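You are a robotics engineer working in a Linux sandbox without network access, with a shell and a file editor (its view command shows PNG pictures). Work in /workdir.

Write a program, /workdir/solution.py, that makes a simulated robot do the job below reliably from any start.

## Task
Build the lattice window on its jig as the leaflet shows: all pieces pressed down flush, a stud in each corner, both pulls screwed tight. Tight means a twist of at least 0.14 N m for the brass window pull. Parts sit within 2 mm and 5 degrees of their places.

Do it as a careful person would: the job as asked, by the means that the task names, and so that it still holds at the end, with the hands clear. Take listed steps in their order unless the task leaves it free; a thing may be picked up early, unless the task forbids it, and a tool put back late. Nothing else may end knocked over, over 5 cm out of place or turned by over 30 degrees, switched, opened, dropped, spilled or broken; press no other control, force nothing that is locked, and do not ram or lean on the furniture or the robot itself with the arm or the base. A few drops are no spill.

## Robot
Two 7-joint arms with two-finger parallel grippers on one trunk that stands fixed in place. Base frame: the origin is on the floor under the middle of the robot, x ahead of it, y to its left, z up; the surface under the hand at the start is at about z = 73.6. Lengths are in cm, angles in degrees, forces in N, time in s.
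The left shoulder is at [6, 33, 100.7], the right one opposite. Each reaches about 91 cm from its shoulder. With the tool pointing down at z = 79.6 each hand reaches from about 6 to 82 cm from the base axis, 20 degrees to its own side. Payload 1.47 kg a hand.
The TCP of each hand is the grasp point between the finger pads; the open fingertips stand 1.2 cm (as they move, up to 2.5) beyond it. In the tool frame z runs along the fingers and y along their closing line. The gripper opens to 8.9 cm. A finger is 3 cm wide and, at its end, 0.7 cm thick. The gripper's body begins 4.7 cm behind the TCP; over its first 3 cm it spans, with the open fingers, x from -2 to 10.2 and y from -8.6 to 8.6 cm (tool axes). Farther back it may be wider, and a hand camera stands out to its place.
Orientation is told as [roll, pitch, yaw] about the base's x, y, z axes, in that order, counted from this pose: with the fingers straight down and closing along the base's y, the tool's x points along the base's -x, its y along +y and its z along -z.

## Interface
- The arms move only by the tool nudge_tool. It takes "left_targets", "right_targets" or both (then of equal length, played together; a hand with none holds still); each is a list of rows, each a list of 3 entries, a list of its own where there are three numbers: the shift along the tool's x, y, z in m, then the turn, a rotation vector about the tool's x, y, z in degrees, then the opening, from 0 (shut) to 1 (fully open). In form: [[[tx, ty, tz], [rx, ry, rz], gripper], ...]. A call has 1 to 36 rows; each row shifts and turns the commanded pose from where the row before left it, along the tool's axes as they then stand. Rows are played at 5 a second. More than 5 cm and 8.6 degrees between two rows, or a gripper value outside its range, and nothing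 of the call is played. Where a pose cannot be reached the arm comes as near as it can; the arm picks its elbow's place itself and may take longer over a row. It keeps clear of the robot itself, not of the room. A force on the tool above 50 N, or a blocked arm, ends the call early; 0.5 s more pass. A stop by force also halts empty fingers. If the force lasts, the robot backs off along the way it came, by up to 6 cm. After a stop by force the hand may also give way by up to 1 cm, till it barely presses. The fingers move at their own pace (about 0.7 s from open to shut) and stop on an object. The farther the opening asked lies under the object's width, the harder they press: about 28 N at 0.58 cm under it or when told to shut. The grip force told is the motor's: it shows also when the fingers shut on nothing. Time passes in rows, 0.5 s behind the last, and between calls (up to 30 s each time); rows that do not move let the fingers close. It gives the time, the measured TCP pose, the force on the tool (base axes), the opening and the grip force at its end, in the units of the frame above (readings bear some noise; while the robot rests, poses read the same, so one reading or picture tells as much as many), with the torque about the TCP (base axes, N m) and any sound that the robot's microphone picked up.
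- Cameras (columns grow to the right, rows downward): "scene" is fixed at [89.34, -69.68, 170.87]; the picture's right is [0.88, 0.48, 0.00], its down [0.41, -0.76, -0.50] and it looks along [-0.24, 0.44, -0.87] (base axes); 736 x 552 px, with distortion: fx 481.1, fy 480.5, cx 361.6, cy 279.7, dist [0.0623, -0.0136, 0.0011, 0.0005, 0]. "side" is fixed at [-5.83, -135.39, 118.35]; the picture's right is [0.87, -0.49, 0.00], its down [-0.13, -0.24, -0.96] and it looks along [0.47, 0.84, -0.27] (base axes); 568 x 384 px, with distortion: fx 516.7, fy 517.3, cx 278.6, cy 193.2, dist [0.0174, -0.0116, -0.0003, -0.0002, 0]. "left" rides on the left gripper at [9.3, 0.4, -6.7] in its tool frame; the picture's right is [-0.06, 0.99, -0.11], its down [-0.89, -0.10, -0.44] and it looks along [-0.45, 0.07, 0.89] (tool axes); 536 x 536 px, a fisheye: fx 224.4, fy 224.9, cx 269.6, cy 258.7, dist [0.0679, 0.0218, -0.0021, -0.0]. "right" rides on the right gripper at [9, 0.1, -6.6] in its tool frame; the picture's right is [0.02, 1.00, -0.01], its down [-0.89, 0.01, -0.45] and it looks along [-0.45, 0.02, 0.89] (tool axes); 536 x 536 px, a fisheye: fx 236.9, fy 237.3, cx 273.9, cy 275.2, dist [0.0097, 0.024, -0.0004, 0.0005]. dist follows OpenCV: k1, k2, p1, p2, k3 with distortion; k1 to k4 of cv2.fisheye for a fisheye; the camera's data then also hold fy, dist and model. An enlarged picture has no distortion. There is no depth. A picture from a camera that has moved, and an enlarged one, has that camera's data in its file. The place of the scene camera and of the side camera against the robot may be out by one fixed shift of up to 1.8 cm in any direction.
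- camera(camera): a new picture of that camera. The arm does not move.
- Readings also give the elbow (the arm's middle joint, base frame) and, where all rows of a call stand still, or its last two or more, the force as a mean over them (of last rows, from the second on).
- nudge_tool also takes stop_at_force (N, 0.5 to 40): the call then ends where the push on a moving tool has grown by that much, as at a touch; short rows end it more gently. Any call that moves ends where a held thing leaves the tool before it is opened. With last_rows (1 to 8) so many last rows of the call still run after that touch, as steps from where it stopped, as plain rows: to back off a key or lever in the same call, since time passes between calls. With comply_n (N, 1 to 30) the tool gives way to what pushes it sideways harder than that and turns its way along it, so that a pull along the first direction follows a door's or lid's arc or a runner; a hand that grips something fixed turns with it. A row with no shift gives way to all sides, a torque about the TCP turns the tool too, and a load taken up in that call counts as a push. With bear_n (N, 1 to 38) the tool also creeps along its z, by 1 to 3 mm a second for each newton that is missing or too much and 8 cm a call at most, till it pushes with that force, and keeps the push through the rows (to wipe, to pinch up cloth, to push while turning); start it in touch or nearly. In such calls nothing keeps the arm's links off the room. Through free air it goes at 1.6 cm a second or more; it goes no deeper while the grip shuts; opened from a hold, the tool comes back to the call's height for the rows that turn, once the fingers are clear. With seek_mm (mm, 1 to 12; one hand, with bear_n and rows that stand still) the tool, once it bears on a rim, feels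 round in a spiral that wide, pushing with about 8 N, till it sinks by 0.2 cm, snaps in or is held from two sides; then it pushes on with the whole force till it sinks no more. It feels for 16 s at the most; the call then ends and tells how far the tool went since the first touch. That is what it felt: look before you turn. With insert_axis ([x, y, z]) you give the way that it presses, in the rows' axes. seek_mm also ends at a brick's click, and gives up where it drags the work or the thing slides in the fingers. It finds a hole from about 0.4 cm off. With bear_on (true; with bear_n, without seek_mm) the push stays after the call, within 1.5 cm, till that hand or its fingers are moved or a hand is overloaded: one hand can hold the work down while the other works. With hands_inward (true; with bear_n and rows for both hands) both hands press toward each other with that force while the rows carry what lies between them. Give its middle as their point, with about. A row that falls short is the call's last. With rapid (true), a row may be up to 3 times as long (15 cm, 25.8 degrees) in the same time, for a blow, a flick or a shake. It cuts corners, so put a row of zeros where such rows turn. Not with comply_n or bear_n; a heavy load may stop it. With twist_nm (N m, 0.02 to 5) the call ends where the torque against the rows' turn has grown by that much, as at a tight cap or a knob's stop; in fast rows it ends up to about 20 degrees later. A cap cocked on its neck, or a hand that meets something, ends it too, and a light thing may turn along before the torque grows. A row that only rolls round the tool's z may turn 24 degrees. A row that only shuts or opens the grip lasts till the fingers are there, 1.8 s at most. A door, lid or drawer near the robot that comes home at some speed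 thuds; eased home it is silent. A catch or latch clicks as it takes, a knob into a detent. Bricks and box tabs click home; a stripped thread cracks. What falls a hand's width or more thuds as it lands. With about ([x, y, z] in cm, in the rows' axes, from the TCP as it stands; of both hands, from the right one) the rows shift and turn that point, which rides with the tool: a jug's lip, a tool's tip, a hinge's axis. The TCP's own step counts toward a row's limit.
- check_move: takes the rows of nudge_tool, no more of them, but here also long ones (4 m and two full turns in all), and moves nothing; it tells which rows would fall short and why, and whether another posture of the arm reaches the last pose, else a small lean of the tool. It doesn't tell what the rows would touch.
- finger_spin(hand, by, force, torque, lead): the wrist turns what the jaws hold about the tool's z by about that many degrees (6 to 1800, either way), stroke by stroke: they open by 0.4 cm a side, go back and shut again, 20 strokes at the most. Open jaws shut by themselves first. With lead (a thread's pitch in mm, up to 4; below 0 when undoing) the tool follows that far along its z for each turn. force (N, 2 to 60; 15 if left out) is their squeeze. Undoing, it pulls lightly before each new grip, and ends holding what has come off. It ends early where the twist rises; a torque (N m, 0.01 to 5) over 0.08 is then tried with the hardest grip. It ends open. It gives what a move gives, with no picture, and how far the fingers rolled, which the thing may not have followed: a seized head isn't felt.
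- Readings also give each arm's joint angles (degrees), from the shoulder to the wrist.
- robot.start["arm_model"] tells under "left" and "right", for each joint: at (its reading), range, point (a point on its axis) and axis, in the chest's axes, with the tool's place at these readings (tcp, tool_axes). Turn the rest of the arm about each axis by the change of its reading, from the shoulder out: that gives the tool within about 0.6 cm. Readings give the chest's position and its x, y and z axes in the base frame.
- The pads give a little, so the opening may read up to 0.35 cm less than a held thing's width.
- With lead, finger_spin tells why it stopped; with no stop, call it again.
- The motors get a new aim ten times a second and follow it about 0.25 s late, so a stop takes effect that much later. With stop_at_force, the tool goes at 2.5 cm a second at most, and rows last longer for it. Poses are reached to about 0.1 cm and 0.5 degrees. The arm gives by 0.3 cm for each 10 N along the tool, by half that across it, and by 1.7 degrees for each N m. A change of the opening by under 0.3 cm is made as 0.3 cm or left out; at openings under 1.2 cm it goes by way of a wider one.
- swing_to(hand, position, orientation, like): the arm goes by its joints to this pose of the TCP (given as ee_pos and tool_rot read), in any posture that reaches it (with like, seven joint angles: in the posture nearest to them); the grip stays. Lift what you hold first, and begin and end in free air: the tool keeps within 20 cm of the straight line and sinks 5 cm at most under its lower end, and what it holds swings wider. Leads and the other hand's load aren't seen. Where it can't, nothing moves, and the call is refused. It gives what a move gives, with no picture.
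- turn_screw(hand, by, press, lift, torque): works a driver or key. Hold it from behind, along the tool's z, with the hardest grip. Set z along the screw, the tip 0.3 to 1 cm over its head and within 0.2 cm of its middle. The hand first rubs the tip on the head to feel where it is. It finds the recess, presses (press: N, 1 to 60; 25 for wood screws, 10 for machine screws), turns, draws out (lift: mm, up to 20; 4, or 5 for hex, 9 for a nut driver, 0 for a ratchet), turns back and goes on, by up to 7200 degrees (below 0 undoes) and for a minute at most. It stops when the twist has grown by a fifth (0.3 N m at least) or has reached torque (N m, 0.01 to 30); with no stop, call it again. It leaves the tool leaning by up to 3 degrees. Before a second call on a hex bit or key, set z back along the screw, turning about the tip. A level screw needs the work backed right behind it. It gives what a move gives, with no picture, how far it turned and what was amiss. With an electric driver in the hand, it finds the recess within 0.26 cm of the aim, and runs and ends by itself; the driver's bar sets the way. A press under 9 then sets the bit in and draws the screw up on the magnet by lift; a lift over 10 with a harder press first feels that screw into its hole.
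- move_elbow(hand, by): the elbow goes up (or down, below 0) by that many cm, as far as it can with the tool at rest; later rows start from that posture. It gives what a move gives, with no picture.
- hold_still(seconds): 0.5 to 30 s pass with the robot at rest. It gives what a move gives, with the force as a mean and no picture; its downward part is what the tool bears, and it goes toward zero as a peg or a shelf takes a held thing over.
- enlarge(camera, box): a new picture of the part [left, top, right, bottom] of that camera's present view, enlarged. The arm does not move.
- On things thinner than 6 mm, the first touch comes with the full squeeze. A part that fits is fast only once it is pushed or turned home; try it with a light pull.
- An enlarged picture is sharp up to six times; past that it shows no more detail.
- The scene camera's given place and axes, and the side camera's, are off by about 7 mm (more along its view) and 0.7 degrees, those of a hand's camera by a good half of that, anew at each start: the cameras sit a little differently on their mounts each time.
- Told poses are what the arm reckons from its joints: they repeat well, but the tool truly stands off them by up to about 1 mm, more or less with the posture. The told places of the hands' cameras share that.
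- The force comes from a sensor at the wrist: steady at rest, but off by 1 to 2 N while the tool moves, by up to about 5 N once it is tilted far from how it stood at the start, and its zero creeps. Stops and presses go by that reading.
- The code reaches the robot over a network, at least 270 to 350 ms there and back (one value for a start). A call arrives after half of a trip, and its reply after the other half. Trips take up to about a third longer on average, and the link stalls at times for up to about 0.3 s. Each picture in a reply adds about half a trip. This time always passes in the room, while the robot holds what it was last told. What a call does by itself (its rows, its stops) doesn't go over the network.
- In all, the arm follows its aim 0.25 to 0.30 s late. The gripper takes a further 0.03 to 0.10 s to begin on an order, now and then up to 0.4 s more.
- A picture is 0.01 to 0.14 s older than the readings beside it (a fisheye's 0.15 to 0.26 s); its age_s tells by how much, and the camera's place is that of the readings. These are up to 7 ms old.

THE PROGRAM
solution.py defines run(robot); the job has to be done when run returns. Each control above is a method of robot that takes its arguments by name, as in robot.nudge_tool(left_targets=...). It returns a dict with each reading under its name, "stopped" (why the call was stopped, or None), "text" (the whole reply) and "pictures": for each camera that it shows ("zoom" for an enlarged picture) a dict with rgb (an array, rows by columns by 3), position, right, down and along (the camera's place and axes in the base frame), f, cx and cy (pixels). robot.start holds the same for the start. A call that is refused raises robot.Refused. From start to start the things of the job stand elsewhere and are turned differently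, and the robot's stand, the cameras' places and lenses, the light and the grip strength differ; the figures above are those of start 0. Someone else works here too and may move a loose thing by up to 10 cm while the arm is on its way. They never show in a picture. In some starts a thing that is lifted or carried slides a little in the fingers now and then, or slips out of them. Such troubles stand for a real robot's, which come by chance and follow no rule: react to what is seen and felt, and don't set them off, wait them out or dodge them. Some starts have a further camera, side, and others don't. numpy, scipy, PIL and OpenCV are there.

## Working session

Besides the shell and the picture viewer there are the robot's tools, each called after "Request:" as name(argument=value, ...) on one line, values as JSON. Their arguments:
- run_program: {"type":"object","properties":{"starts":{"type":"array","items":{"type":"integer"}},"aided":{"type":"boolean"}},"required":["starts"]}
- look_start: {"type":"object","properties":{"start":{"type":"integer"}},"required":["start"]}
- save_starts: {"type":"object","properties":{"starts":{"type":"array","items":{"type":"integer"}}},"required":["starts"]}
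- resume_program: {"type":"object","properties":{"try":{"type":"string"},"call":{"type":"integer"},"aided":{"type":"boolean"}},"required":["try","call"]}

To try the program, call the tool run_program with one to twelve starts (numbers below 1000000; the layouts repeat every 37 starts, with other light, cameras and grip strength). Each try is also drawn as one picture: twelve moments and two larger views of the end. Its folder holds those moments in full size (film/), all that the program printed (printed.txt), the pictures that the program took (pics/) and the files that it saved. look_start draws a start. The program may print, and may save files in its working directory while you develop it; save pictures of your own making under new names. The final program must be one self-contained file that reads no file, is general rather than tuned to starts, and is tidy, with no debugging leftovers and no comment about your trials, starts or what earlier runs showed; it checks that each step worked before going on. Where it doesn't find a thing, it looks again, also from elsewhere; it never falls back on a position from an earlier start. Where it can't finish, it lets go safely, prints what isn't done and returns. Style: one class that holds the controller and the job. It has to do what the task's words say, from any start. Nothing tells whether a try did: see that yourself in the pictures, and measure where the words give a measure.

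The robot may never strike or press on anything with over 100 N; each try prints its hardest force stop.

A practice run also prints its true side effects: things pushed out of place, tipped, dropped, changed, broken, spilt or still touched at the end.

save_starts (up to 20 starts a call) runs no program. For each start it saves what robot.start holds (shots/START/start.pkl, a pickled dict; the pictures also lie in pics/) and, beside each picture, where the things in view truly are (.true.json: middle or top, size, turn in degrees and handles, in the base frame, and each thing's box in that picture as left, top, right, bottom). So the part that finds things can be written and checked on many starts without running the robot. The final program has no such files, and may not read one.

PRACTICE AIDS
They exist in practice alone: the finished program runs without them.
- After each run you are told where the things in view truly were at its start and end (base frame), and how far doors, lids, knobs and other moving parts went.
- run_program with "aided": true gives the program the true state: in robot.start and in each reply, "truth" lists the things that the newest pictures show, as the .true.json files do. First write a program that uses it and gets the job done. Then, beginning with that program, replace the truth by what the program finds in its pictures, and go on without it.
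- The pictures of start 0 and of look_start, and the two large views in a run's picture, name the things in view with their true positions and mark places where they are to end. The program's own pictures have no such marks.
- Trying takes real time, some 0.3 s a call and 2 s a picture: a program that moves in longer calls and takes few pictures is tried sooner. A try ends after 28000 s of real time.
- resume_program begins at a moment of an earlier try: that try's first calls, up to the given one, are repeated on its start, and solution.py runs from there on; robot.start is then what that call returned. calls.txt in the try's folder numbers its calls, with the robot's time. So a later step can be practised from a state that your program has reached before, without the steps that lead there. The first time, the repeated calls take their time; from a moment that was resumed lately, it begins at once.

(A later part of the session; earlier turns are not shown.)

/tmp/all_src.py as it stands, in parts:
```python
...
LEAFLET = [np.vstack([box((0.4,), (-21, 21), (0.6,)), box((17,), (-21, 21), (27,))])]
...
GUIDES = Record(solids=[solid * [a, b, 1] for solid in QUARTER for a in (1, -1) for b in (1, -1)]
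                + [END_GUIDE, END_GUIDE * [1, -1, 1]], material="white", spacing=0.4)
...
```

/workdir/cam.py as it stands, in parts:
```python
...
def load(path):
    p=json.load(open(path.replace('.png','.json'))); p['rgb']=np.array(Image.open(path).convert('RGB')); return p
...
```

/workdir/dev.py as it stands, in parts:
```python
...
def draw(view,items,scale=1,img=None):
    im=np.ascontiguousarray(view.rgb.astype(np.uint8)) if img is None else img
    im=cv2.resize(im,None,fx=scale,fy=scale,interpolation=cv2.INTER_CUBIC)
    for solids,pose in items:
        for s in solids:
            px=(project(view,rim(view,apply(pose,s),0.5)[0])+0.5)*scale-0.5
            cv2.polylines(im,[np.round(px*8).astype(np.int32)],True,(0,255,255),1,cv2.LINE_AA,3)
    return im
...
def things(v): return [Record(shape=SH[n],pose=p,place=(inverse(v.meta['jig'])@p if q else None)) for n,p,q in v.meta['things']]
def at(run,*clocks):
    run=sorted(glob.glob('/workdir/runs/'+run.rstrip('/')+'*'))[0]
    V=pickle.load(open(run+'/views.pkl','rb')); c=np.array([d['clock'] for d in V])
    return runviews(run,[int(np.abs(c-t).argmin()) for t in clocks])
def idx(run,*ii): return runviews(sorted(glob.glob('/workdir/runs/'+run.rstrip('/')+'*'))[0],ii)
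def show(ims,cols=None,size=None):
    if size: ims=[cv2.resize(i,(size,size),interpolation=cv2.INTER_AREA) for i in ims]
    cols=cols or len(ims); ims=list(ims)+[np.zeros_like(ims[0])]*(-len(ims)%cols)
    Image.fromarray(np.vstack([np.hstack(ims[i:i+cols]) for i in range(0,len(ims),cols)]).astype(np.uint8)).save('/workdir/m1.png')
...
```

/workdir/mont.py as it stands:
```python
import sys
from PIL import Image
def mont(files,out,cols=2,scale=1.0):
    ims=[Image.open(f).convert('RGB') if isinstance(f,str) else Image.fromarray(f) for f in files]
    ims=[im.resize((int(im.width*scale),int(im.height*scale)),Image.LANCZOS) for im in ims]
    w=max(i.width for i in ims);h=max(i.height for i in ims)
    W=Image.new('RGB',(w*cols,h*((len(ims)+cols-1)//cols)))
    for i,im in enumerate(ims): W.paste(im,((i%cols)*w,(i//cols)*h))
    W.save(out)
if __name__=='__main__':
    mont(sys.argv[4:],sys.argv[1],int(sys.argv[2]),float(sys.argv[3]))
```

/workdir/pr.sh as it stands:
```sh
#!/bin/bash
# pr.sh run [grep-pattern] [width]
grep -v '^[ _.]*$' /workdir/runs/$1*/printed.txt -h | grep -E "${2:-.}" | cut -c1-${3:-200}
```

Request:
run_program(starts=[3,7,8,9,10,11,12,13])

```text
start 3: the program ran to its end; ended at 1573 s after 691 calls; force stops 0; side effects: none; picture: runs/025_start3/film.png
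truly, at the start (base frame, cm): long frame piece middle [69.9, 20.1, 75.6], turned -10.0 degrees; long frame piece middle [57.5, -27.1, 75.6], turned -179.0 degrees; long lattice bar middle [62.8, -34.4, 75.6], turned -4.0 degrees; long lattice bar middle [66.6, -44.0, 75.6], turned 7.0 degrees; long lattice bar middle [59.7, -22.0, 75.6], turned 179.0 degrees; short frame piece middle [65.2, 25.7, 75.6], turned -7.0 degrees; short frame piece middle [75.1, 47.6, 75.6], turned -8.0 degrees; short lattice bar middle [70.8, 28.5, 75.6], turned -8.0 degrees; short lattice bar middle [66.7, -37.7, 75.6], turned -6.0 degrees; short lattice bar middle [52.4, -59.3, 75.6], turned 174.0 degrees; short lattice bar middle [65.3, 33.9, 75.6], turned -18.0 degrees; short lattice bar middle [49.7, -51.1, 75.6], turned 10.0 degrees; iron corner stud middle [43.8, 4.2, 76.2], turned -71.0 degrees; iron corner stud middle [47.0, 21.9, 76.2], turned -74.0 degrees; iron corner stud middle [53.5, 12.7, 76.2], turned 132.0 degrees; iron corner stud middle [51.0, 21.7, 76.2], turned -47.0 degrees
truly, at the end (base frame, cm): long frame piece middle [56.2, -0.5, 76.8], turned -94.0 degrees; long frame piece middle [75.8, -1.9, 76.8], turned -94.0 degrees; long lattice bar middle [70.6, -1.6, 76.8], turned 86.0 degrees; long lattice bar middle [66.0, -1.2, 76.8], turned 86.0 degrees; long lattice bar middle [61.4, -0.9, 76.8], turned -94.0 degrees; short frame piece middle [65.1, -15.0, 76.8], turned -4.0 degrees; short frame piece middle [67.0, 12.5, 76.8], turned -4.0 degrees; short lattice bar middle [66.3, 3.2, 76.8], turned -4.0 degrees; short lattice bar middle [66.0, -1.2, 76.8], turned -4.0 degrees; short lattice bar middle [65.4, -10.0, 76.8], turned 176.0 degrees; short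 lattice bar middle [66.6, 7.6, 76.8], turned -4.0 degrees; short lattice bar middle [65.7, -5.6, 76.8], turned -4.0 degrees; iron corner stud middle [74.9, -15.7, 77.6], turned -104.0 degrees; iron corner stud middle [57.2, 13.2, 77.6], turned -83.0 degrees; iron corner stud middle [76.8, 11.8, 77.6], turned 131.0 degrees; iron corner stud middle [55.3, -14.3, 77.6], turned -68.0 degrees
.04 [-0.6, -0.2, 1.2] None
The window is built.
                                                                                                                                                                                                                                                                                                                                                                                                                                                                                                                                                                                                                                                                                                                                                                                                                                                                                                                                                                                                                                                                                                                                                                                                                                                                                                                                                                                                                                                                                                                                                                                                                                                                                                                                                                                                                                                                                                                                                                                                                                        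                                                                                                                                                                                                                                                                                                                                                                                                                                                                                                          .

start 7: the program ran to its end; ended at 1520 s after 663 calls; force stops 0; side effects: none; picture: runs/025_start7/film.png
truly, at the start (base frame, cm): long frame piece middle [72.4, 25.1, 75.3], turned 5.0 degrees; long frame piece middle [61.7, 31.5, 75.3], turned 10.0 degrees; long lattice bar middle [64.2, 54.1, 75.3], turned -12.0 degrees; long lattice bar middle [61.6, 43.4, 75.3], turned -2.0 degrees; long lattice bar middle [67.7, -47.4, 75.3], turned 177.0 degrees; short frame piece middle [71.7, -31.5, 75.3], turned -6.0 degrees; short frame piece middle [65.8, -19.1, 75.3], turned 0.0 degrees; short lattice bar middle [60.8, -26.8, 75.3], turned -6.0 degrees; short lattice bar middle [66.6, -14.9, 75.3], turned 175.0 degrees; short lattice bar middle [61.7, 35.7, 75.3], turned 7.0 degrees; short lattice bar middle [65.9, -38.8, 75.3], turned 5.0 degrees; short lattice bar middle [74.0, -41.8, 75.3], turned 11.0 degrees; iron corner stud middle [47.6, 14.3, 75.8], turned -146.0 degrees; iron corner stud middle [56.7, -0.4, 75.8], turned 7.0 degrees; iron corner stud middle [55.9, -8.1, 75.8], turned -60.0 degrees; iron corner stud middle [49.8, -11.0, 75.8], turned 99.0 degrees
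truly, at the end (base frame, cm): long frame piece middle [59.8, 6.1, 76.5], turned -88.0 degrees; long frame piece middle [79.4, 6.8, 76.5], turned -88.0 degrees; long lattice bar middle [74.2, 6.6, 76.5], turned -88.0 degrees; long lattice bar middle [69.6, 6.4, 76.5], turned -88.0 degrees; long lattice bar middle [65.0, 6.3, 76.5], turned -88.0 degrees; short frame piece middle [70.1, -7.3, 76.5], turned 2.0 degrees; short frame piece middle [69.2, 20.2, 76.5], turned 2.0 degrees; short lattice bar middle [69.6, 6.4, 76.5], turned 2.0 degrees; short lattice bar middle [69.4, 10.8, 76.5], turned -178.0 degrees; short lattice bar middle [69.3, 15.2, 76.5], turned 2.0 degrees; short lattice bar middle [69.8, 2.0, 76.5], turned 2.0 degrees; short lattice bar middle [69.9, -2.4, 76.5], turned 2.0 degrees; iron corner stud middle [59.3, 19.9, 77.2], turned -152.0 degrees; iron corner stud middle [79.9, -7.0, 77.2], turned 30.0 degrees; iron corner stud middle [78.9, 20.5, 77.2], turned -61.0 degrees; iron corner stud middle [60.3, -7.7, 77.2], turned 92.0 degrees
 0.0 [-0.6, 0.0, 0.6] None
The window is built.
                                                                                                                                                                                                                                                                                                                                                                                                                                                                                                                                                                                                                                                                                                                                                                                                                                                                                                                                                                                                                                                                                                                                                                                                                                                                                                                         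                                                                                                                                                                                                                                                                                                                                                                                                                                                                                                                                                                                                                                                                                                                                                                                                                                                                                                                                                                                                                                                                                                                                                                                                                         .

start 8: the program ran to its end; ended at 1645 s after 726 calls; force stops 0; side effects: none; picture: runs/025_start8/film.png
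truly, at the start (base frame, cm): long frame piece middle [66.4, -59.0, 74.3], turned 142.0 degrees; long frame piece middle [68.4, 24.0, 74.3], turned 170.0 degrees; long lattice bar middle [69.7, -38.0, 74.3], turned 175.0 degrees; long lattice bar middle [70.4, 17.9, 74.3], turned 170.0 degrees; long lattice bar middle [68.5, 32.4, 74.3], turned -17.0 degrees; short frame piece middle [71.6, 43.7, 74.3], turned -169.0 degrees; short frame piece middle [76.0, 34.8, 74.3], turned 167.0 degrees; short lattice bar middle [71.0, -33.5, 74.3], turned -1.0 degrees; short lattice bar middle [67.6, -22.1, 74.3], turned 180.0 degrees; short lattice bar middle [67.1, -41.3, 74.3], turned -6.0 degrees; short lattice bar middle [68.7, -48.1, 74.3], turned -11.0 degrees; short lattice bar middle [72.9, -28.8, 74.3], turned 174.0 degrees; iron corner stud middle [52.7, -3.6, 74.9], turned -9.0 degrees; iron corner stud middle [60.3, -10.5, 74.9], turned -36.0 degrees; iron corner stud middle [54.2, 14.3, 74.9], turned 144.0 degrees; iron corner stud middle [55.4, -30.5, 74.9], turned 111.0 degrees
truly, at the end (base frame, cm): long frame piece middle [84.1, -4.1, 75.5], turned -92.0 degrees; long frame piece middle [64.4, -3.4, 75.5], turned 88.0 degrees; long lattice bar middle [74.3, -3.8, 75.5], turned -92.0 degrees; long lattice bar middle [78.9, -4.0, 75.5], turned -92.0 degrees; long lattice bar middle [69.7, -3.6, 75.5], turned -92.0 degrees; short frame piece middle [74.8, 10.0, 75.5], turned 178.0 degrees; short frame piece middle [73.8, -17.6, 75.5], turned 178.0 degrees; short lattice bar middle [74.3, -3.8, 75.5], turned -2.0 degrees; short lattice bar middle [74.6, 5.0, 75.5], turned 178.0 degrees; short lattice bar middle [74.1, -8.2, 75.5], turned -2.0 degrees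; short lattice bar middle [73.9, -12.6, 75.5], turned -2.0 degrees; short lattice bar middle [74.4, 0.6, 75.5], turned 178.0 degrees; iron corner stud middle [65.0, 10.3, 76.3], turned -29.0 degrees; iron corner stud middle [84.6, 9.7, 76.3], turned -121.0 degrees; iron corner stud middle [64.0, -17.2, 76.3], turned 112.0 degrees; iron corner stud middle [83.6, -17.9, 76.3], turned 169.0 degrees
.01 [-0.9, -1.4, 1.2] None
The window is built.
                                                                                                                                                                                                                                                                                                                                                                                                                                                                                                                                                                                                                                                                                                                                                                                                                                                                                                                                                                                                                                                                                                                                                                                                                                                                                                                                                                                                                                                                                                                                                                                                                                                                                                                                                                                                                                                                                                                                                                                                                                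                                                                                                                                                                                                                                                                                                                                                                                                                                                                                                                  .

start 9: the program ran to its end; ended at 1444 s after 713 calls; force stops 0; side effects: none; picture: runs/025_start9/film.png
truly, at the start (base frame, cm): long frame piece middle [69.5, -55.5, 75.7], turned 5.0 degrees; long frame piece middle [62.0, 24.0, 75.7], turned -179.0 degrees; long lattice bar middle [84.2, -46.8, 75.7], turned -166.0 degrees; long lattice bar middle [67.9, 17.4, 75.7], turned -168.0 degrees; long lattice bar middle [66.3, 11.4, 75.7], turned -177.0 degrees; short frame piece middle [70.0, -61.4, 75.7], turned -179.0 degrees; short frame piece middle [60.2, 33.2, 75.7], turned -7.0 degrees; short lattice bar middle [45.0, -36.0, 75.7], turned 88.0 degrees; short lattice bar middle [62.7, -40.8, 75.7], turned -17.0 degrees; short lattice bar middle [61.5, 28.5, 75.7], turned -2.0 degrees; short lattice bar middle [63.7, -36.8, 75.7], turned 160.0 degrees; short lattice bar middle [63.3, -27.4, 75.7], turned -174.0 degrees; iron corner stud middle [47.7, 9.7, 76.3], turned 10.0 degrees; iron corner stud middle [52.2, -11.6, 76.3], turned -77.0 degrees; iron corner stud middle [52.6, -22.4, 76.3], turned -90.0 degrees; iron corner stud middle [50.3, 18.2, 76.3], turned -26.0 degrees
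truly, at the end (base frame, cm): long frame piece middle [77.8, -7.6, 77.5], turned 98.0 degrees; long frame piece middle [55.5, -8.7, 76.9], turned 92.0 degrees; long lattice bar middle [84.2, -46.8, 75.7], turned -166.0 degrees; long lattice bar middle [67.6, 17.3, 75.7], turned -168.0 degrees; long lattice bar middle [66.3, 11.4, 75.7], turned -177.0 degrees; short frame piece middle [70.0, -61.4, 75.7], turned -179.0 degrees; short frame piece middle [60.2, 33.2, 75.7], turned -7.0 degrees; short lattice bar middle [47.2, -42.7, 75.7], turned 87.0 degrees; short lattice bar middle [62.7, -40.8, 75.7], turned -17.0 degrees; short lattice bar middle [61.5, 28.5, 75.7], turned -2.0 degrees; short lattice bar middle [63.7, -36.8, 75.7], turned 160.0 degrees; short lattice bar middle [63.3, -27.4, 75.7], turned -174.0 degrees; iron corner stud middle [47.7, 9.7, 76.3], turned 10.0 degrees; iron corner stud middle [52.2, -11.6, 76.3], turned -77.0 degrees; iron corner stud middle [52.6, -22.4, 76.3], turned -90.0 degrees; iron corner stud middle [50.3, 18.2, 76.3], turned -26.0 degrees
ece, 5 x short lattice bar, 4 x stud, 2 x pull.
                                                                                                                                                                                                                                                                                                                                                                                                                                                                                                                                                                                                                                                                                                                                                                                                                                                                                                                                                                                                                                                                                                                                                                                                                                                                                                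                                                                                                                                                                                                                                                                                                                                                                                                                                                                                                                                                                                                                                                                                                                                                                                                                                                                                                                                                                                                                                                                                                                                                                                                                                                  .

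start 10: the program ran to its end; ended at 1601 s after 722 calls; force stops 0; side effects: none; picture: runs/025_start10/film.png
truly, at the start (base frame, cm): long frame piece middle [65.0, 29.9, 74.5], turned 8.0 degrees; long frame piece middle [62.8, 35.2, 74.5], turned 10.0 degrees; long lattice bar middle [76.0, 49.5, 74.5], turned -171.0 degrees; long lattice bar middle [75.1, -37.9, 74.5], turned 1.0 degrees; long lattice bar middle [70.9, 58.1, 74.5], turned 165.0 degrees; short frame piece middle [71.9, -11.3, 74.5], turned 15.0 degrees; short frame piece middle [67.9, -27.0, 74.5], turned 179.0 degrees; short lattice bar middle [73.4, -22.8, 74.5], turned -8.0 degrees; short lattice bar middle [72.8, -16.4, 74.5], turned -173.0 degrees; short lattice bar middle [68.1, -31.9, 74.5], turned 6.0 degrees; short lattice bar middle [62.9, 40.8, 74.5], turned -175.0 degrees; short lattice bar middle [76.0, -45.3, 74.5], turned 160.0 degrees; iron corner stud middle [48.9, 6.1, 75.1], turned 35.0 degrees; iron corner stud middle [54.9, 16.1, 75.1], turned 174.0 degrees; iron corner stud middle [47.7, -2.9, 75.1], turned 93.0 degrees; iron corner stud middle [55.7, -13.2, 75.1], turned -107.0 degrees
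truly, at the end (base frame, cm): long frame piece middle [78.5, 9.6, 75.7], turned -85.0 degrees; long frame piece middle [58.9, 8.1, 75.7], turned -85.0 degrees; long lattice bar middle [73.3, 9.2, 75.7], turned 95.0 degrees; long lattice bar middle [64.1, 8.5, 75.7], turned 95.0 degrees; long lattice bar middle [68.7, 8.9, 75.7], turned 95.0 degrees; short frame piece middle [67.7, 22.6, 75.7], turned 4.0 degrees; short frame piece middle [69.8, -4.9, 75.7], turned -176.0 degrees; short lattice bar middle [68.7, 8.8, 75.7], turned 5.0 degrees; short lattice bar middle [68.3, 13.2, 75.7], turned -175.0 degrees; short lattice bar middle [69.1, 4.5, 75.7], turned 5.0 degrees; short lattice bar middle [68.0, 17.6, 75.7], turned -176.0 degrees; short lattice bar middle [69.4, 0.1, 75.7], turned -175.0 degrees; iron corner stud middle [77.4, 23.3, 76.5], turned 13.0 degrees; iron corner stud middle [79.6, -4.1, 76.5], turned 50.0 degrees; iron corner stud middle [60.1, -5.7, 76.5], turned 117.0 degrees; iron corner stud middle [57.9, 21.8, 76.5], turned -76.0 degrees
-0.0 [0.1, -1.3, 0.6] None
The window is built.
                                                                                                                                                                                                                                                                                                                                                                                                                                                                                                                                                                                                                                                                                                                                                                                                                                                                                                                                                                                                                                                                                                                                                                                                                                                                                                                     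                                                                                                                                                                                                                                                                                                                                                                                                                                                                                                                                                                                                                                                                                                                                                                                                                                                                                                                                                                                                                                                                                                                                                                                                                             .

start 11: the program ran to its end; ended at 1756 s after 823 calls; force stops 0; side effects: none; picture: runs/025_start11/film.png
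truly, at the start (base frame, cm): long frame piece middle [51.9, 18.6, 74.1], turned 2.0 degrees; long frame piece middle [51.8, 24.7, 74.1], turned -175.0 degrees; long lattice bar middle [55.1, 29.3, 74.1], turned 7.0 degrees; long lattice bar middle [55.2, -49.3, 74.1], turned -11.0 degrees; long lattice bar middle [65.8, -31.3, 74.1], turned -7.0 degrees; short frame piece middle [58.6, -22.7, 74.1], turned -12.0 degrees; short frame piece middle [53.1, 36.3, 74.1], turned 12.0 degrees; short lattice bar middle [54.2, -57.2, 74.1], turned 179.0 degrees; short lattice bar middle [62.5, 34.0, 74.1], turned 8.0 degrees; short lattice bar middle [56.7, -42.3, 74.1], turned 6.0 degrees; short lattice bar middle [59.0, -37.5, 74.1], turned 3.0 degrees; short lattice bar middle [65.5, -46.8, 74.1], turned 175.0 degrees; iron corner stud middle [38.2, -9.5, 74.6], turned 154.0 degrees; iron corner stud middle [37.6, -1.9, 74.6], turned 43.0 degrees; iron corner stud middle [36.6, 12.8, 74.6], turned 73.0 degrees; iron corner stud middle [53.6, -27.0, 74.6], turned 117.0 degrees
truly, at the end (base frame, cm): long frame piece middle [50.7, -2.4, 75.3], turned 93.0 degrees; long frame piece middle [70.3, -1.5, 75.3], turned -87.0 degrees; long lattice bar middle [60.5, -1.9, 75.3], turned -87.0 degrees; long lattice bar middle [55.9, -2.1, 75.3], turned 93.0 degrees; long lattice bar middle [65.1, -1.7, 75.3], turned 93.0 degrees; short frame piece middle [61.2, -15.7, 75.3], turned 2.0 degrees; short frame piece middle [59.9, 11.8, 75.3], turned 2.0 degrees; short lattice bar middle [60.9, -10.7, 75.3], turned -177.0 degrees; short lattice bar middle [60.1, 6.8, 75.3], turned 3.0 degrees; short lattice bar middle [60.5, -1.9, 75.3], turned 3.0 degrees; short lattice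 bar middle [60.3, 2.5, 75.3], turned 3.0 degrees; short lattice bar middle [60.7, -6.3, 75.3], turned -177.0 degrees; iron corner stud middle [51.4, -16.1, 76.0], turned 141.0 degrees; iron corner stud middle [71.0, -15.3, 76.0], turned 13.0 degrees; iron corner stud middle [50.0, 11.4, 76.0], turned 84.0 degrees; iron corner stud middle [69.7, 12.3, 76.0], turned 155.0 degrees
0.02 [0.5, -0.5, 0.7] None
The window is built.
                                                                                                                                                                                                                                                                                                                                                                                                                                                                                                                                                                                                                                                                                                                                                                                                                                                                                                                                                                                                                                                                                                                                                                                                                                                                                                                                                                                                                                                                                                                                                                                                                                                                                                                                                                                                                                                                                                                                                                                                                                                  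                                                                                                                                                                                                                                                                                                                                                                                                                                                                                                .

start 12: the program ran to its end; ended at 1655 s after 724 calls; force stops 0; side effects: none; picture: runs/025_start12/film.png
truly, at the start (base frame, cm): long frame piece middle [65.4, -41.3, 74.8], turned -9.0 degrees; long frame piece middle [65.2, -12.5, 74.8], turned -179.0 degrees; long lattice bar middle [65.9, -35.9, 74.8], turned 178.0 degrees; long lattice bar middle [60.2, -47.4, 74.8], turned -5.0 degrees; long lattice bar middle [60.8, 31.8, 74.8], turned 1.0 degrees; short frame piece middle [57.6, 49.3, 74.8], turned 178.0 degrees; short frame piece middle [59.0, -17.7, 74.8], turned 0.0 degrees; short lattice bar middle [62.7, -23.1, 74.8], turned 2.0 degrees; short lattice bar middle [61.8, 42.3, 74.8], turned -172.0 degrees; short lattice bar middle [58.5, -31.5, 74.8], turned 0.0 degrees; short lattice bar middle [63.1, 36.9, 74.8], turned 180.0 degrees; short lattice bar middle [72.6, 27.9, 74.8], turned -174.0 degrees; iron corner stud middle [52.3, 21.9, 75.4], turned 128.0 degrees; iron corner stud middle [44.0, 9.3, 75.4], turned -106.0 degrees; iron corner stud middle [53.6, 3.7, 75.4], turned -76.0 degrees; iron corner stud middle [59.9, -27.3, 75.4], turned -95.0 degrees
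truly, at the end (base frame, cm): long frame piece middle [56.6, 7.1, 76.0], turned 91.0 degrees; long frame piece middle [76.2, 7.3, 76.0], turned 91.0 degrees; long lattice bar middle [66.4, 7.2, 76.0], turned -89.0 degrees; long lattice bar middle [61.8, 7.1, 76.0], turned 91.0 degrees; long lattice bar middle [71.0, 7.2, 76.0], turned -89.0 degrees; short frame piece middle [66.2, 21.0, 76.0], turned -179.0 degrees; short frame piece middle [66.6, -6.6, 76.0], turned 1.0 degrees; short lattice bar middle [66.4, 2.8, 76.0], turned 1.0 degrees; short lattice bar middle [66.2, 16.0, 76.0], turned -179.0 degrees; short lattice bar middle [66.5, -1.6, 76.0], turned 1.0 degrees; short lattice bar middle [66.3, 11.6, 76.0], turned -179.0 degrees; short lattice bar middle [66.4, 7.2, 76.0], turned -179.0 degrees; iron corner stud middle [76.0, 21.1, 76.8], turned 100.0 degrees; iron corner stud middle [56.4, 20.9, 76.8], turned -97.0 degrees; iron corner stud middle [76.4, -6.5, 76.8], turned -61.0 degrees; iron corner stud middle [56.8, -6.7, 76.8], turned -60.0 degrees
0.01 [-0.7, 0.3, 1.5] None
The window is built.
                                                                                                                                                                                                                                                                                                                                                                                                                                                                                                                                                                                                                                                                                                                                                                                                                                                                                                                                                                                                                                                                                                                                                                                                                                                                                                                  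                                                                                                                                                                                                                                                                                                                                                                                                                                                                                                                                                                                                                                                                                                                                                                                                                                                                                                                                                                                                                                                                                                                                                                                                                                .

start 13: the program ran to its end; ended at 2005 s after 888 calls; force stops 0; side effects: none; picture: runs/025_start13/film.png
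truly, at the start (base frame, cm): long frame piece middle [66.4, 35.4, 73.9], turned 2.0 degrees; long frame piece middle [60.8, 22.8, 73.9], turned 5.0 degrees; long lattice bar middle [73.5, -47.0, 73.9], turned -171.0 degrees; long lattice bar middle [72.7, -32.4, 73.9], turned 175.0 degrees; long lattice bar middle [61.9, 49.5, 73.9], turned 22.0 degrees; short frame piece middle [63.7, -56.4, 73.9], turned -23.0 degrees; short frame piece middle [58.9, 29.6, 73.9], turned -3.0 degrees; short lattice bar middle [67.4, -26.5, 73.9], turned 3.0 degrees; short lattice bar middle [66.3, -36.4, 73.9], turned -5.0 degrees; short lattice bar middle [78.2, -41.0, 73.9], turned -1.0 degrees; short lattice bar middle [66.4, 17.6, 73.9], turned 11.0 degrees; short lattice bar middle [67.9, -19.7, 73.9], turned -177.0 degrees; iron corner stud middle [46.6, -2.9, 74.5], turned -34.0 degrees; iron corner stud middle [55.0, 10.8, 74.5], turned 98.0 degrees; iron corner stud middle [48.4, 16.4, 74.5], turned 93.0 degrees; iron corner stud middle [50.2, -20.2, 74.5], turned -16.0 degrees
truly, at the end (base frame, cm): long frame piece middle [79.0, 0.0, 75.1], turned -85.0 degrees; long frame piece middle [59.4, -1.7, 75.1], turned -85.0 degrees; long lattice bar middle [64.6, -1.2, 75.1], turned -85.0 degrees; long lattice bar middle [69.2, -0.8, 75.1], turned -85.0 degrees; long lattice bar middle [73.8, -0.4, 75.1], turned -85.0 degrees; short frame piece middle [70.4, -14.6, 75.1], turned 5.0 degrees; short frame piece middle [68.0, 12.9, 75.1], turned 5.0 degrees; short lattice bar middle [69.6, -5.2, 75.1], turned 5.0 degrees; short lattice bar middle [70.0, -9.6, 75.1], turned 5.0 degrees; short lattice bar middle [68.8, 3.5, 75.1], turned -175.0 degrees; short lattice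 bar middle [68.4, 7.9, 75.1], turned 5.0 degrees; short lattice bar middle [69.2, -0.8, 75.1], turned -175.0 degrees; iron corner stud middle [58.3, 12.1, 75.9], turned -4.0 degrees; iron corner stud middle [80.2, -13.7, 75.9], turned 122.0 degrees; iron corner stud middle [77.8, 13.8, 75.9], turned 98.0 degrees; iron corner stud middle [60.7, -15.4, 75.9], turned 5.0 degrees
0.03 [0.5, -0.5, 0.6] None
The window is built.
                                                                                                                                                                                                                                                                                                                                                                                                                                                                                                                                                                                                                                                                                                                                                                                                                                                                                                                                                                                                                                                                                                                                                                                                                                                                                                                                                                                                                                                                                                                                                                                                                                                                                                                                                                                                                                                                                                                                                                                                                                                    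                                                                                                                                                                                                                                                                                                                                                                                                                                                                                              .
```

```bash
cd /workdir; ./pr.sh 025_start9 . 150 | grep -vE "inspect (stud|pull)|survey missing \[\]" | sed -n 6,75p
```

```text
[98] leaflet 0.39 81.62 -16.52 -12.0
[98]   wood short frame piece [ 70.02 -61.53  74.89] 0.91 [0.65]
[174] plan long frame piece 0.26 [-9.8  0.   0. ] 0
[174] take long frame piece left (-2.2, 180, 0, 1.35, 0.5) 4.0
[190]   closed  2.41 [ 0.05  0.01 -0.02]
[196]   in hand [-0.01 -0.   -0.  ] [ 0.   -0.   -0.21] 1.0
[196]   jig seen [0.04 0.01 0.01] [-0.05  0.03 -0.07] 0.99
[205]   lowered left 0.01 [-0.   -0.02] [0.5, -0.8, 0.2] None
[222] plan long frame piece 1.22 [9.79 0.   0.15] 7
[222] take long frame piece right (-2.2, 180, 0, 1.35, 0.5) 4.0
[244]   closed  2.41 [-0.02 -0.01 -0.03]
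[250]   in hand [ 0.08  0.   -0.  ] [-0.    0.   -0.22] 0.81
[250]   jig seen [-0.04  0.05  0.  ] [ 0.   -0.01  0.  ] 0.55
[262]   lowered left 0.73 [0.08 0.02] [-0.1, -0.2, 1.9] None
[263]   in hand [-0.02 -0.    0.  ] [ 0.   -0.   -0.12] 0.56
[263]   SLID [0.09 0.01 0.19] [ 0.06 -3.07  0.02] 0.96
[263]   jig seen [-0.02  0.06 -0.  ] [0.   0.01 0.01] 0.51
[272]   lowered left 0.79 [ 0.05 -0.01] [0.7, 0.3, 0.3] None
[274]   in hand [ 0.04 -0.    0.  ] [ 0.   -0.   -0.31] 0.45
[274]   SLID [0.1  0.01 0.32] [ 0.09 -5.35  0.01] 0.99
[274]   jig seen [-0.02  0.07 -0.  ] [-0.  0.  0.] 0.51
[280]   lowered left 0.82 [0.07 0.05] [0.4, 0.4, 0.5] None
[289]   press right [ 9.8 11.5  1.8] pitch 30.0 proud 1.2 [0.2, -0.9, 1.6] None
[291]   STOP the pose is out of reach [75.06  3.51  6.97] [-0.33 -0.21 -2.79]
[291]   press right [ 9.8 11.5  1.8] pitch 30.0 proud 1.04 [-10.2, -5.9, 28.3] None
[293]   STOP the pose is out of reach [75.12  3.49  7.09] [-0.06  0.02  1.88]
[298]   press right [  9.8 -11.5   1.8] pitch 10.0 proud 0.5 [0.3, -0.1, -0.2] None
[300]   STOP the pose is out of reach [ 75.81 -18.88   6.18] [ 0.    0.03 -2.18]
[300]   press right [  9.8 -11.5   1.8] pitch 10.0 proud 0.45 [-8.8, -2.5, 23.7] None
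[302]   STOP the pose is out of reach [ 75.5  -18.93   6.18] [0.31 0.05 2.  ]
[307]   press right [ 9.8 11.5  1.8] pitch 30.0 proud 1.22 [1.2, -0.4, 1.3] None
[310]   STOP the pose is out of reach [74.99  3.39  6.98] [-0.26 -0.09 -2.8 ]
[310]   press right [ 9.8 11.5  1.8] pitch 30.0 proud 1.05 [-9.4, -4.0, 29.0] None
[311]   STOP the pose is out of reach [74.98  3.41  7.09] [ 0.01 -0.02  1.89]
[318]   press right [  9.8 -11.5   1.8] pitch 10.0 proud -1.52 [-0.3, -0.6, 0.9] None
[319] SETBACK 1 
[352]   wood long frame piece [77.79 -7.09 74.87] 100.07 [0.38]
[352]   wood long lattice bar [77.71 -7.07 74.85] 98.25 [0.23]
[352]   wood long lattice bar [56.65 15.1  74.9 ] 11.62 [0.25]
[352]   wood long lattice bar [51.52 10.57 74.89] 2.96 [0.15]
[352]   wood long frame piece [77.3  -7.01 76.7 ] 101.63 [0.94 0.69 0.83 0.74 0.75 0.55 0.7  0.84]
[352]   wood long lattice bar [56.36 14.99 75.05] 11.72 [0.25 0.21 0.2  0.25 0.25 0.24 0.18 0.24]
[374] inspect piece long frame piece [77.23 -7.1  77.59] [0.16 0.22 0.2  0.17 0.88 0.45 0.5  0.7  0.67 0.48 0.45 0.45] -> 0 [0.08 0.   1.  ] view 53
[383] inspect piece short lattice bar [ 47.16 -42.76  75.76] [0.92 0.34 0.85 0.18 0.91 0.91 0.36 0.83 0.84 0.8  0.18 0.91] -> 0 [ 0. -0.  1.] view 56
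[383] survey missing [('long lattice bar', 2)] views 43
[418]   wood long frame piece [78.13 -7.1  74.87] 99.81 [0.44]
[418]   wood long lattice bar [77.99 -7.11 74.85] 97.6 [0.3]
[418]   wood long lattice bar [56.9  15.15 74.9 ] 11.62 [0.29]
[418]   wood long frame piece [66.59 16.51 74.9 ] 11.72 [0.07]
[418]   wood long lattice bar [51.73 10.59 74.89] 3.06 [0.17]
[418]   wood long frame piece [77.13 -7.17 77.05] 101.55 [0.92 0.66 0.9  0.8  0.8  0.6  0.68 0.72]
[418]   wood long lattice bar [75.6  -7.16 77.2 ] 94.05 [0.2  0.27 0.27 0.04 0.03 0.09 0.09 0.05]
[418]   wood long lattice bar [56.58 15.1  74.98] 11.71 [0.3  0.25 0.24 0.27 0.3  0.27 0.2  0.26]
[441] inspect piece long frame piece [77.12 -7.24 77.95] [0.17 0.28 0.21 0.22 0.9  0.37 0.48 0.44 0.69 0.36 0.49 0.42] -> 0 [0.08 0.02 1.  ] view 69
[441] survey missing [('long lattice bar', 2)] views 59
[441] plan long frame piece 3.23 [9.8 0.  0. ] 0
[441] take long frame piece left (11.0, 0, 28, 1.35, 0.5) 4.0
[461]   closed stopped in row 3 (left hand): the force on the tool changed  4.03 [ 0.11 -0.02  1.92]
[463] SETBACK 2 
[498]   wood long frame piece [77.69 -7.55 74.87] 99.83 [0.42]
[498]   wood long lattice bar [78.04 -7.62 74.84] 99.46 [0.31]
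[498]   wood long lattice bar [56.56 15.05 74.9 ] 11.44 [0.3]
[498]   wood long lattice bar [50.73 10.54 74.9 ] 2.9 [0.26]
[498]   wood long frame piece [56.24 15.71 74.86] 10.91 [0.1]
[498]   wood long frame piece [77.33 -7.06 76.65] 101.13 [0.95 0.72 0.81 0.77 0.83 0.69 0.71 0.85]
[498]   wood long lattice bar [56.37 14.99 75.06] 11.48 [0.3  0.25 0.24 0.28 0.32 0.31 0.2  0.26]
[498]   wood long lattice bar [49.91 10.56 76.88] 2.77 [0.28 0.22 0.19 0.27 0.31 0.25 0.17 0.23]
[517] inspect piece long frame piece [77.3  -7.13 77.55] [0.16 0.2  0.21 0.17 0.88 0.27 0.5  0.68 0.68 0.46 0.48 0.52] -> 0 [0.08 0.01 1.  ] view 84
[517] survey missing [('long lattice bar', 2)] views 74
[556]   wood long frame piece [77.74 -7.15 74.87] 100.49 [0.44]
```

```bash
cd /workdir && ./pr.sh 025_start9 . 150 | head -5; cat > t7.py <<'E'
from dev import *
vs=at('025_start9',250,274)+idx('025_start9',43,54,48,49)
ims=[]
for v in vs:
    T=things(v)
    ims.append(cv2.resize(draw(v,[(GUIDES.solids,v.meta['jig']),(LEAFLET,v.meta['leaflet'])]),(450,450),interpolation=cv2.INTER_AREA))
show(ims,3)
E
python3 t7.py
```

```text
[16] jig [65.54 -8.12 76.32] 1.66 1.0
[37] touch 76.09 76.13
[38] calibrated right [65.25 -8.47 76.13] 1.56 [0.21 0.32 0.25] [0.06 0.33 0.11] 0.99
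[66] touch 76.02 76.04
[67] calibrated left [65.18 -8.44 76.04] 1.6 [0.12 0.14 0.02] [0.02 0.25 0.31] 0.99
```

View /workdir/m1.png

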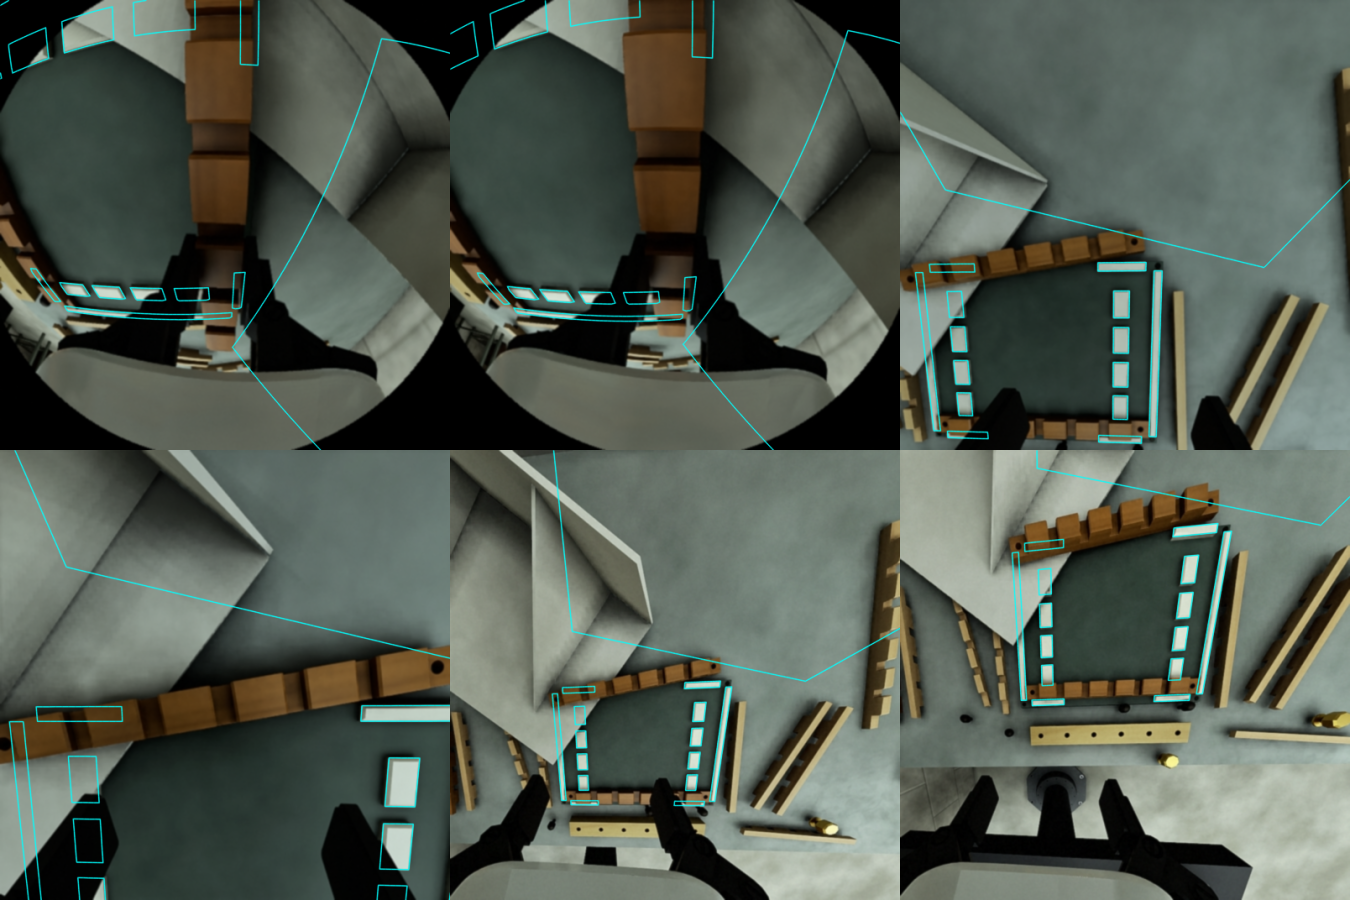

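```bash
cd /workdir && cat > t7.py <<'E'
from dev import *
V=pickle.load(open('runs/025_start9/views.pkl','rb'))
print([(i,round(d['clock'])) for i,d in enumerate(V[:44])])
vs=idx('025_start9',0,7,12,35,37,38)
ims=[]
for v in vs:
    ims.append(cv2.resize(v.rgb.astype(np.uint8),(400,400),interpolation=cv2.INTER_AREA))
fs=sorted(glob.glob('runs/025_start9/film/*'))
print(fs[:5])
ims+=[cv2.resize(np.array(Image.open(f).convert('RGB')),(400,400),interpolation=cv2.INTER_AREA) for f in fs[:3]]
show(ims,3)
E
python3 t7.py
```

```text
[(0, 16), (1, 18), (2, 23), (3, 28), (4, 48), (5, 53), (6, 59), (7, 70), (8, 73), (9, 76), (10, 78), (11, 81), (12, 87), (13, 90), (14, 93), (15, 96), (16, 98), (17, 108), (18, 111), (19, 114), (20, 120), (21, 123), (22, 126), (23, 136), (24, 139), (25, 142), (26, 146), (27, 149), (28, 152), (29, 159), (30, 162), (31, 165), (32, 168), (33, 171), (34, 174), (35, 182), (36, 186), (37, 196), (38, 230), (39, 239), (40, 250), (41, 263), (42, 274), (43, 323)]
['runs/025_start9/film/00_0s.png', 'runs/025_start9/film/01_42s.png', 'runs/025_start9/film/02_90s.png', 'runs/025_start9/film/03_139s.png', 'runs/025_start9/film/04_222s.png']
```

View /workdir/m1.png

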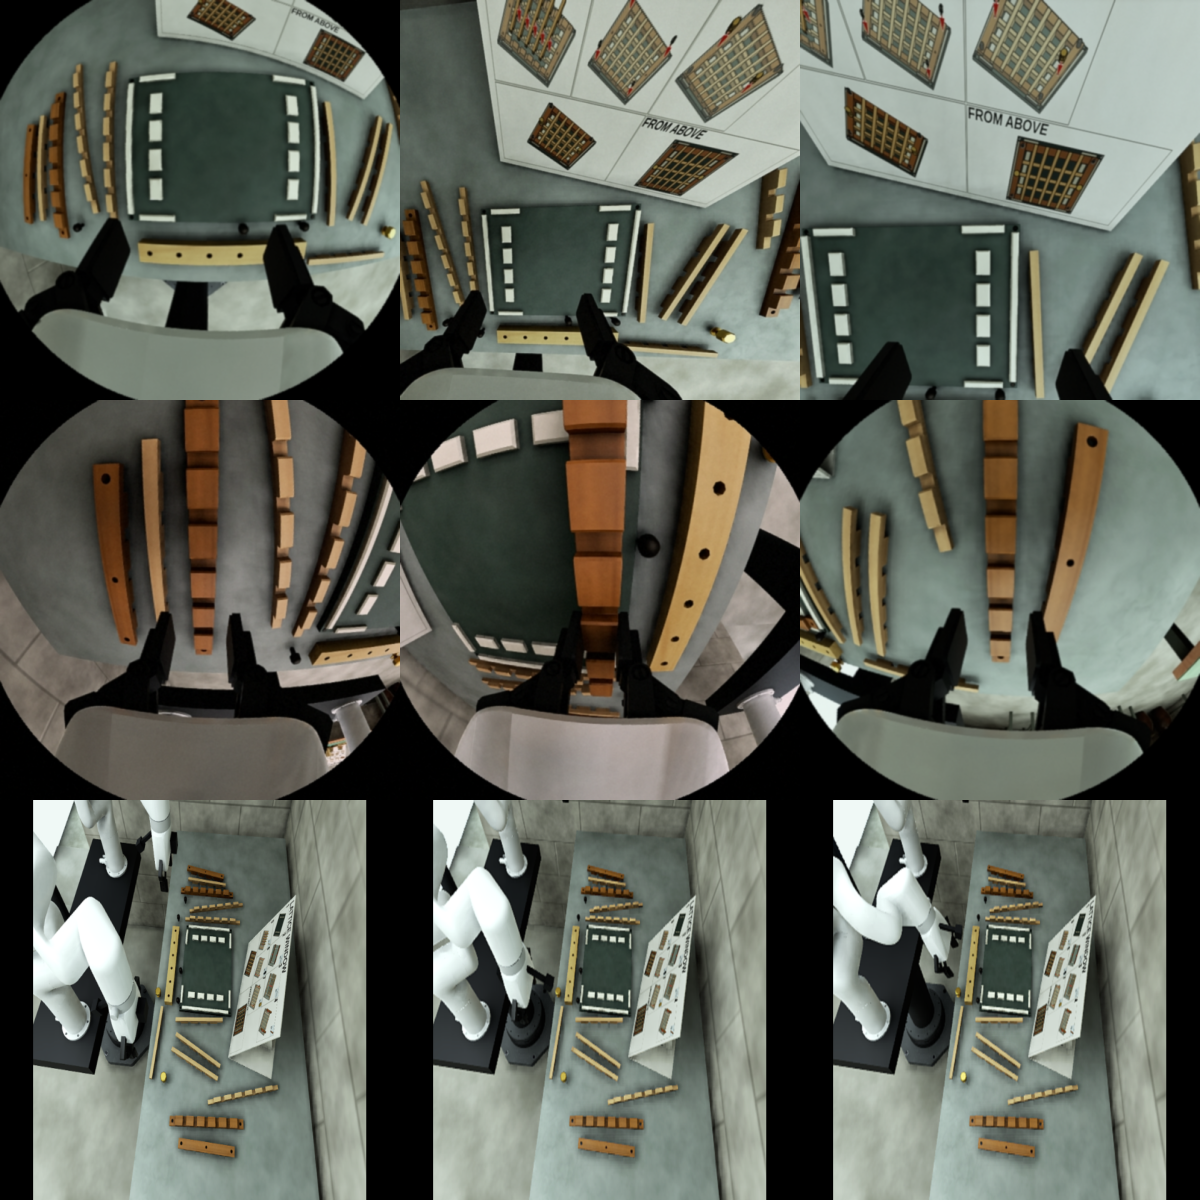

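```bash
cd /workdir && cat > t10.py <<'E'
from dev import *
import sys
ims=[]
for run in sorted(sum([glob.glob('runs/'+r+'*') for r in sys.argv[1:]],[])):
    fs=sorted(glob.glob(run+'/film/[0-9]*'))
    a,b=[np.array(Image.open(f).convert('L')) for f in (fs[0],fs[-1])]
    im=cv2.resize(np.dstack([a,b,b]),(330,248),interpolation=cv2.INTER_AREA)
    cv2.putText(im,run[5:],(3,14),0,0.5,(255,255,0),1); ims.append(im)
show(ims,4)
E
python3 t10.py 025 022_start[0456]
```

```text
(no output)
```

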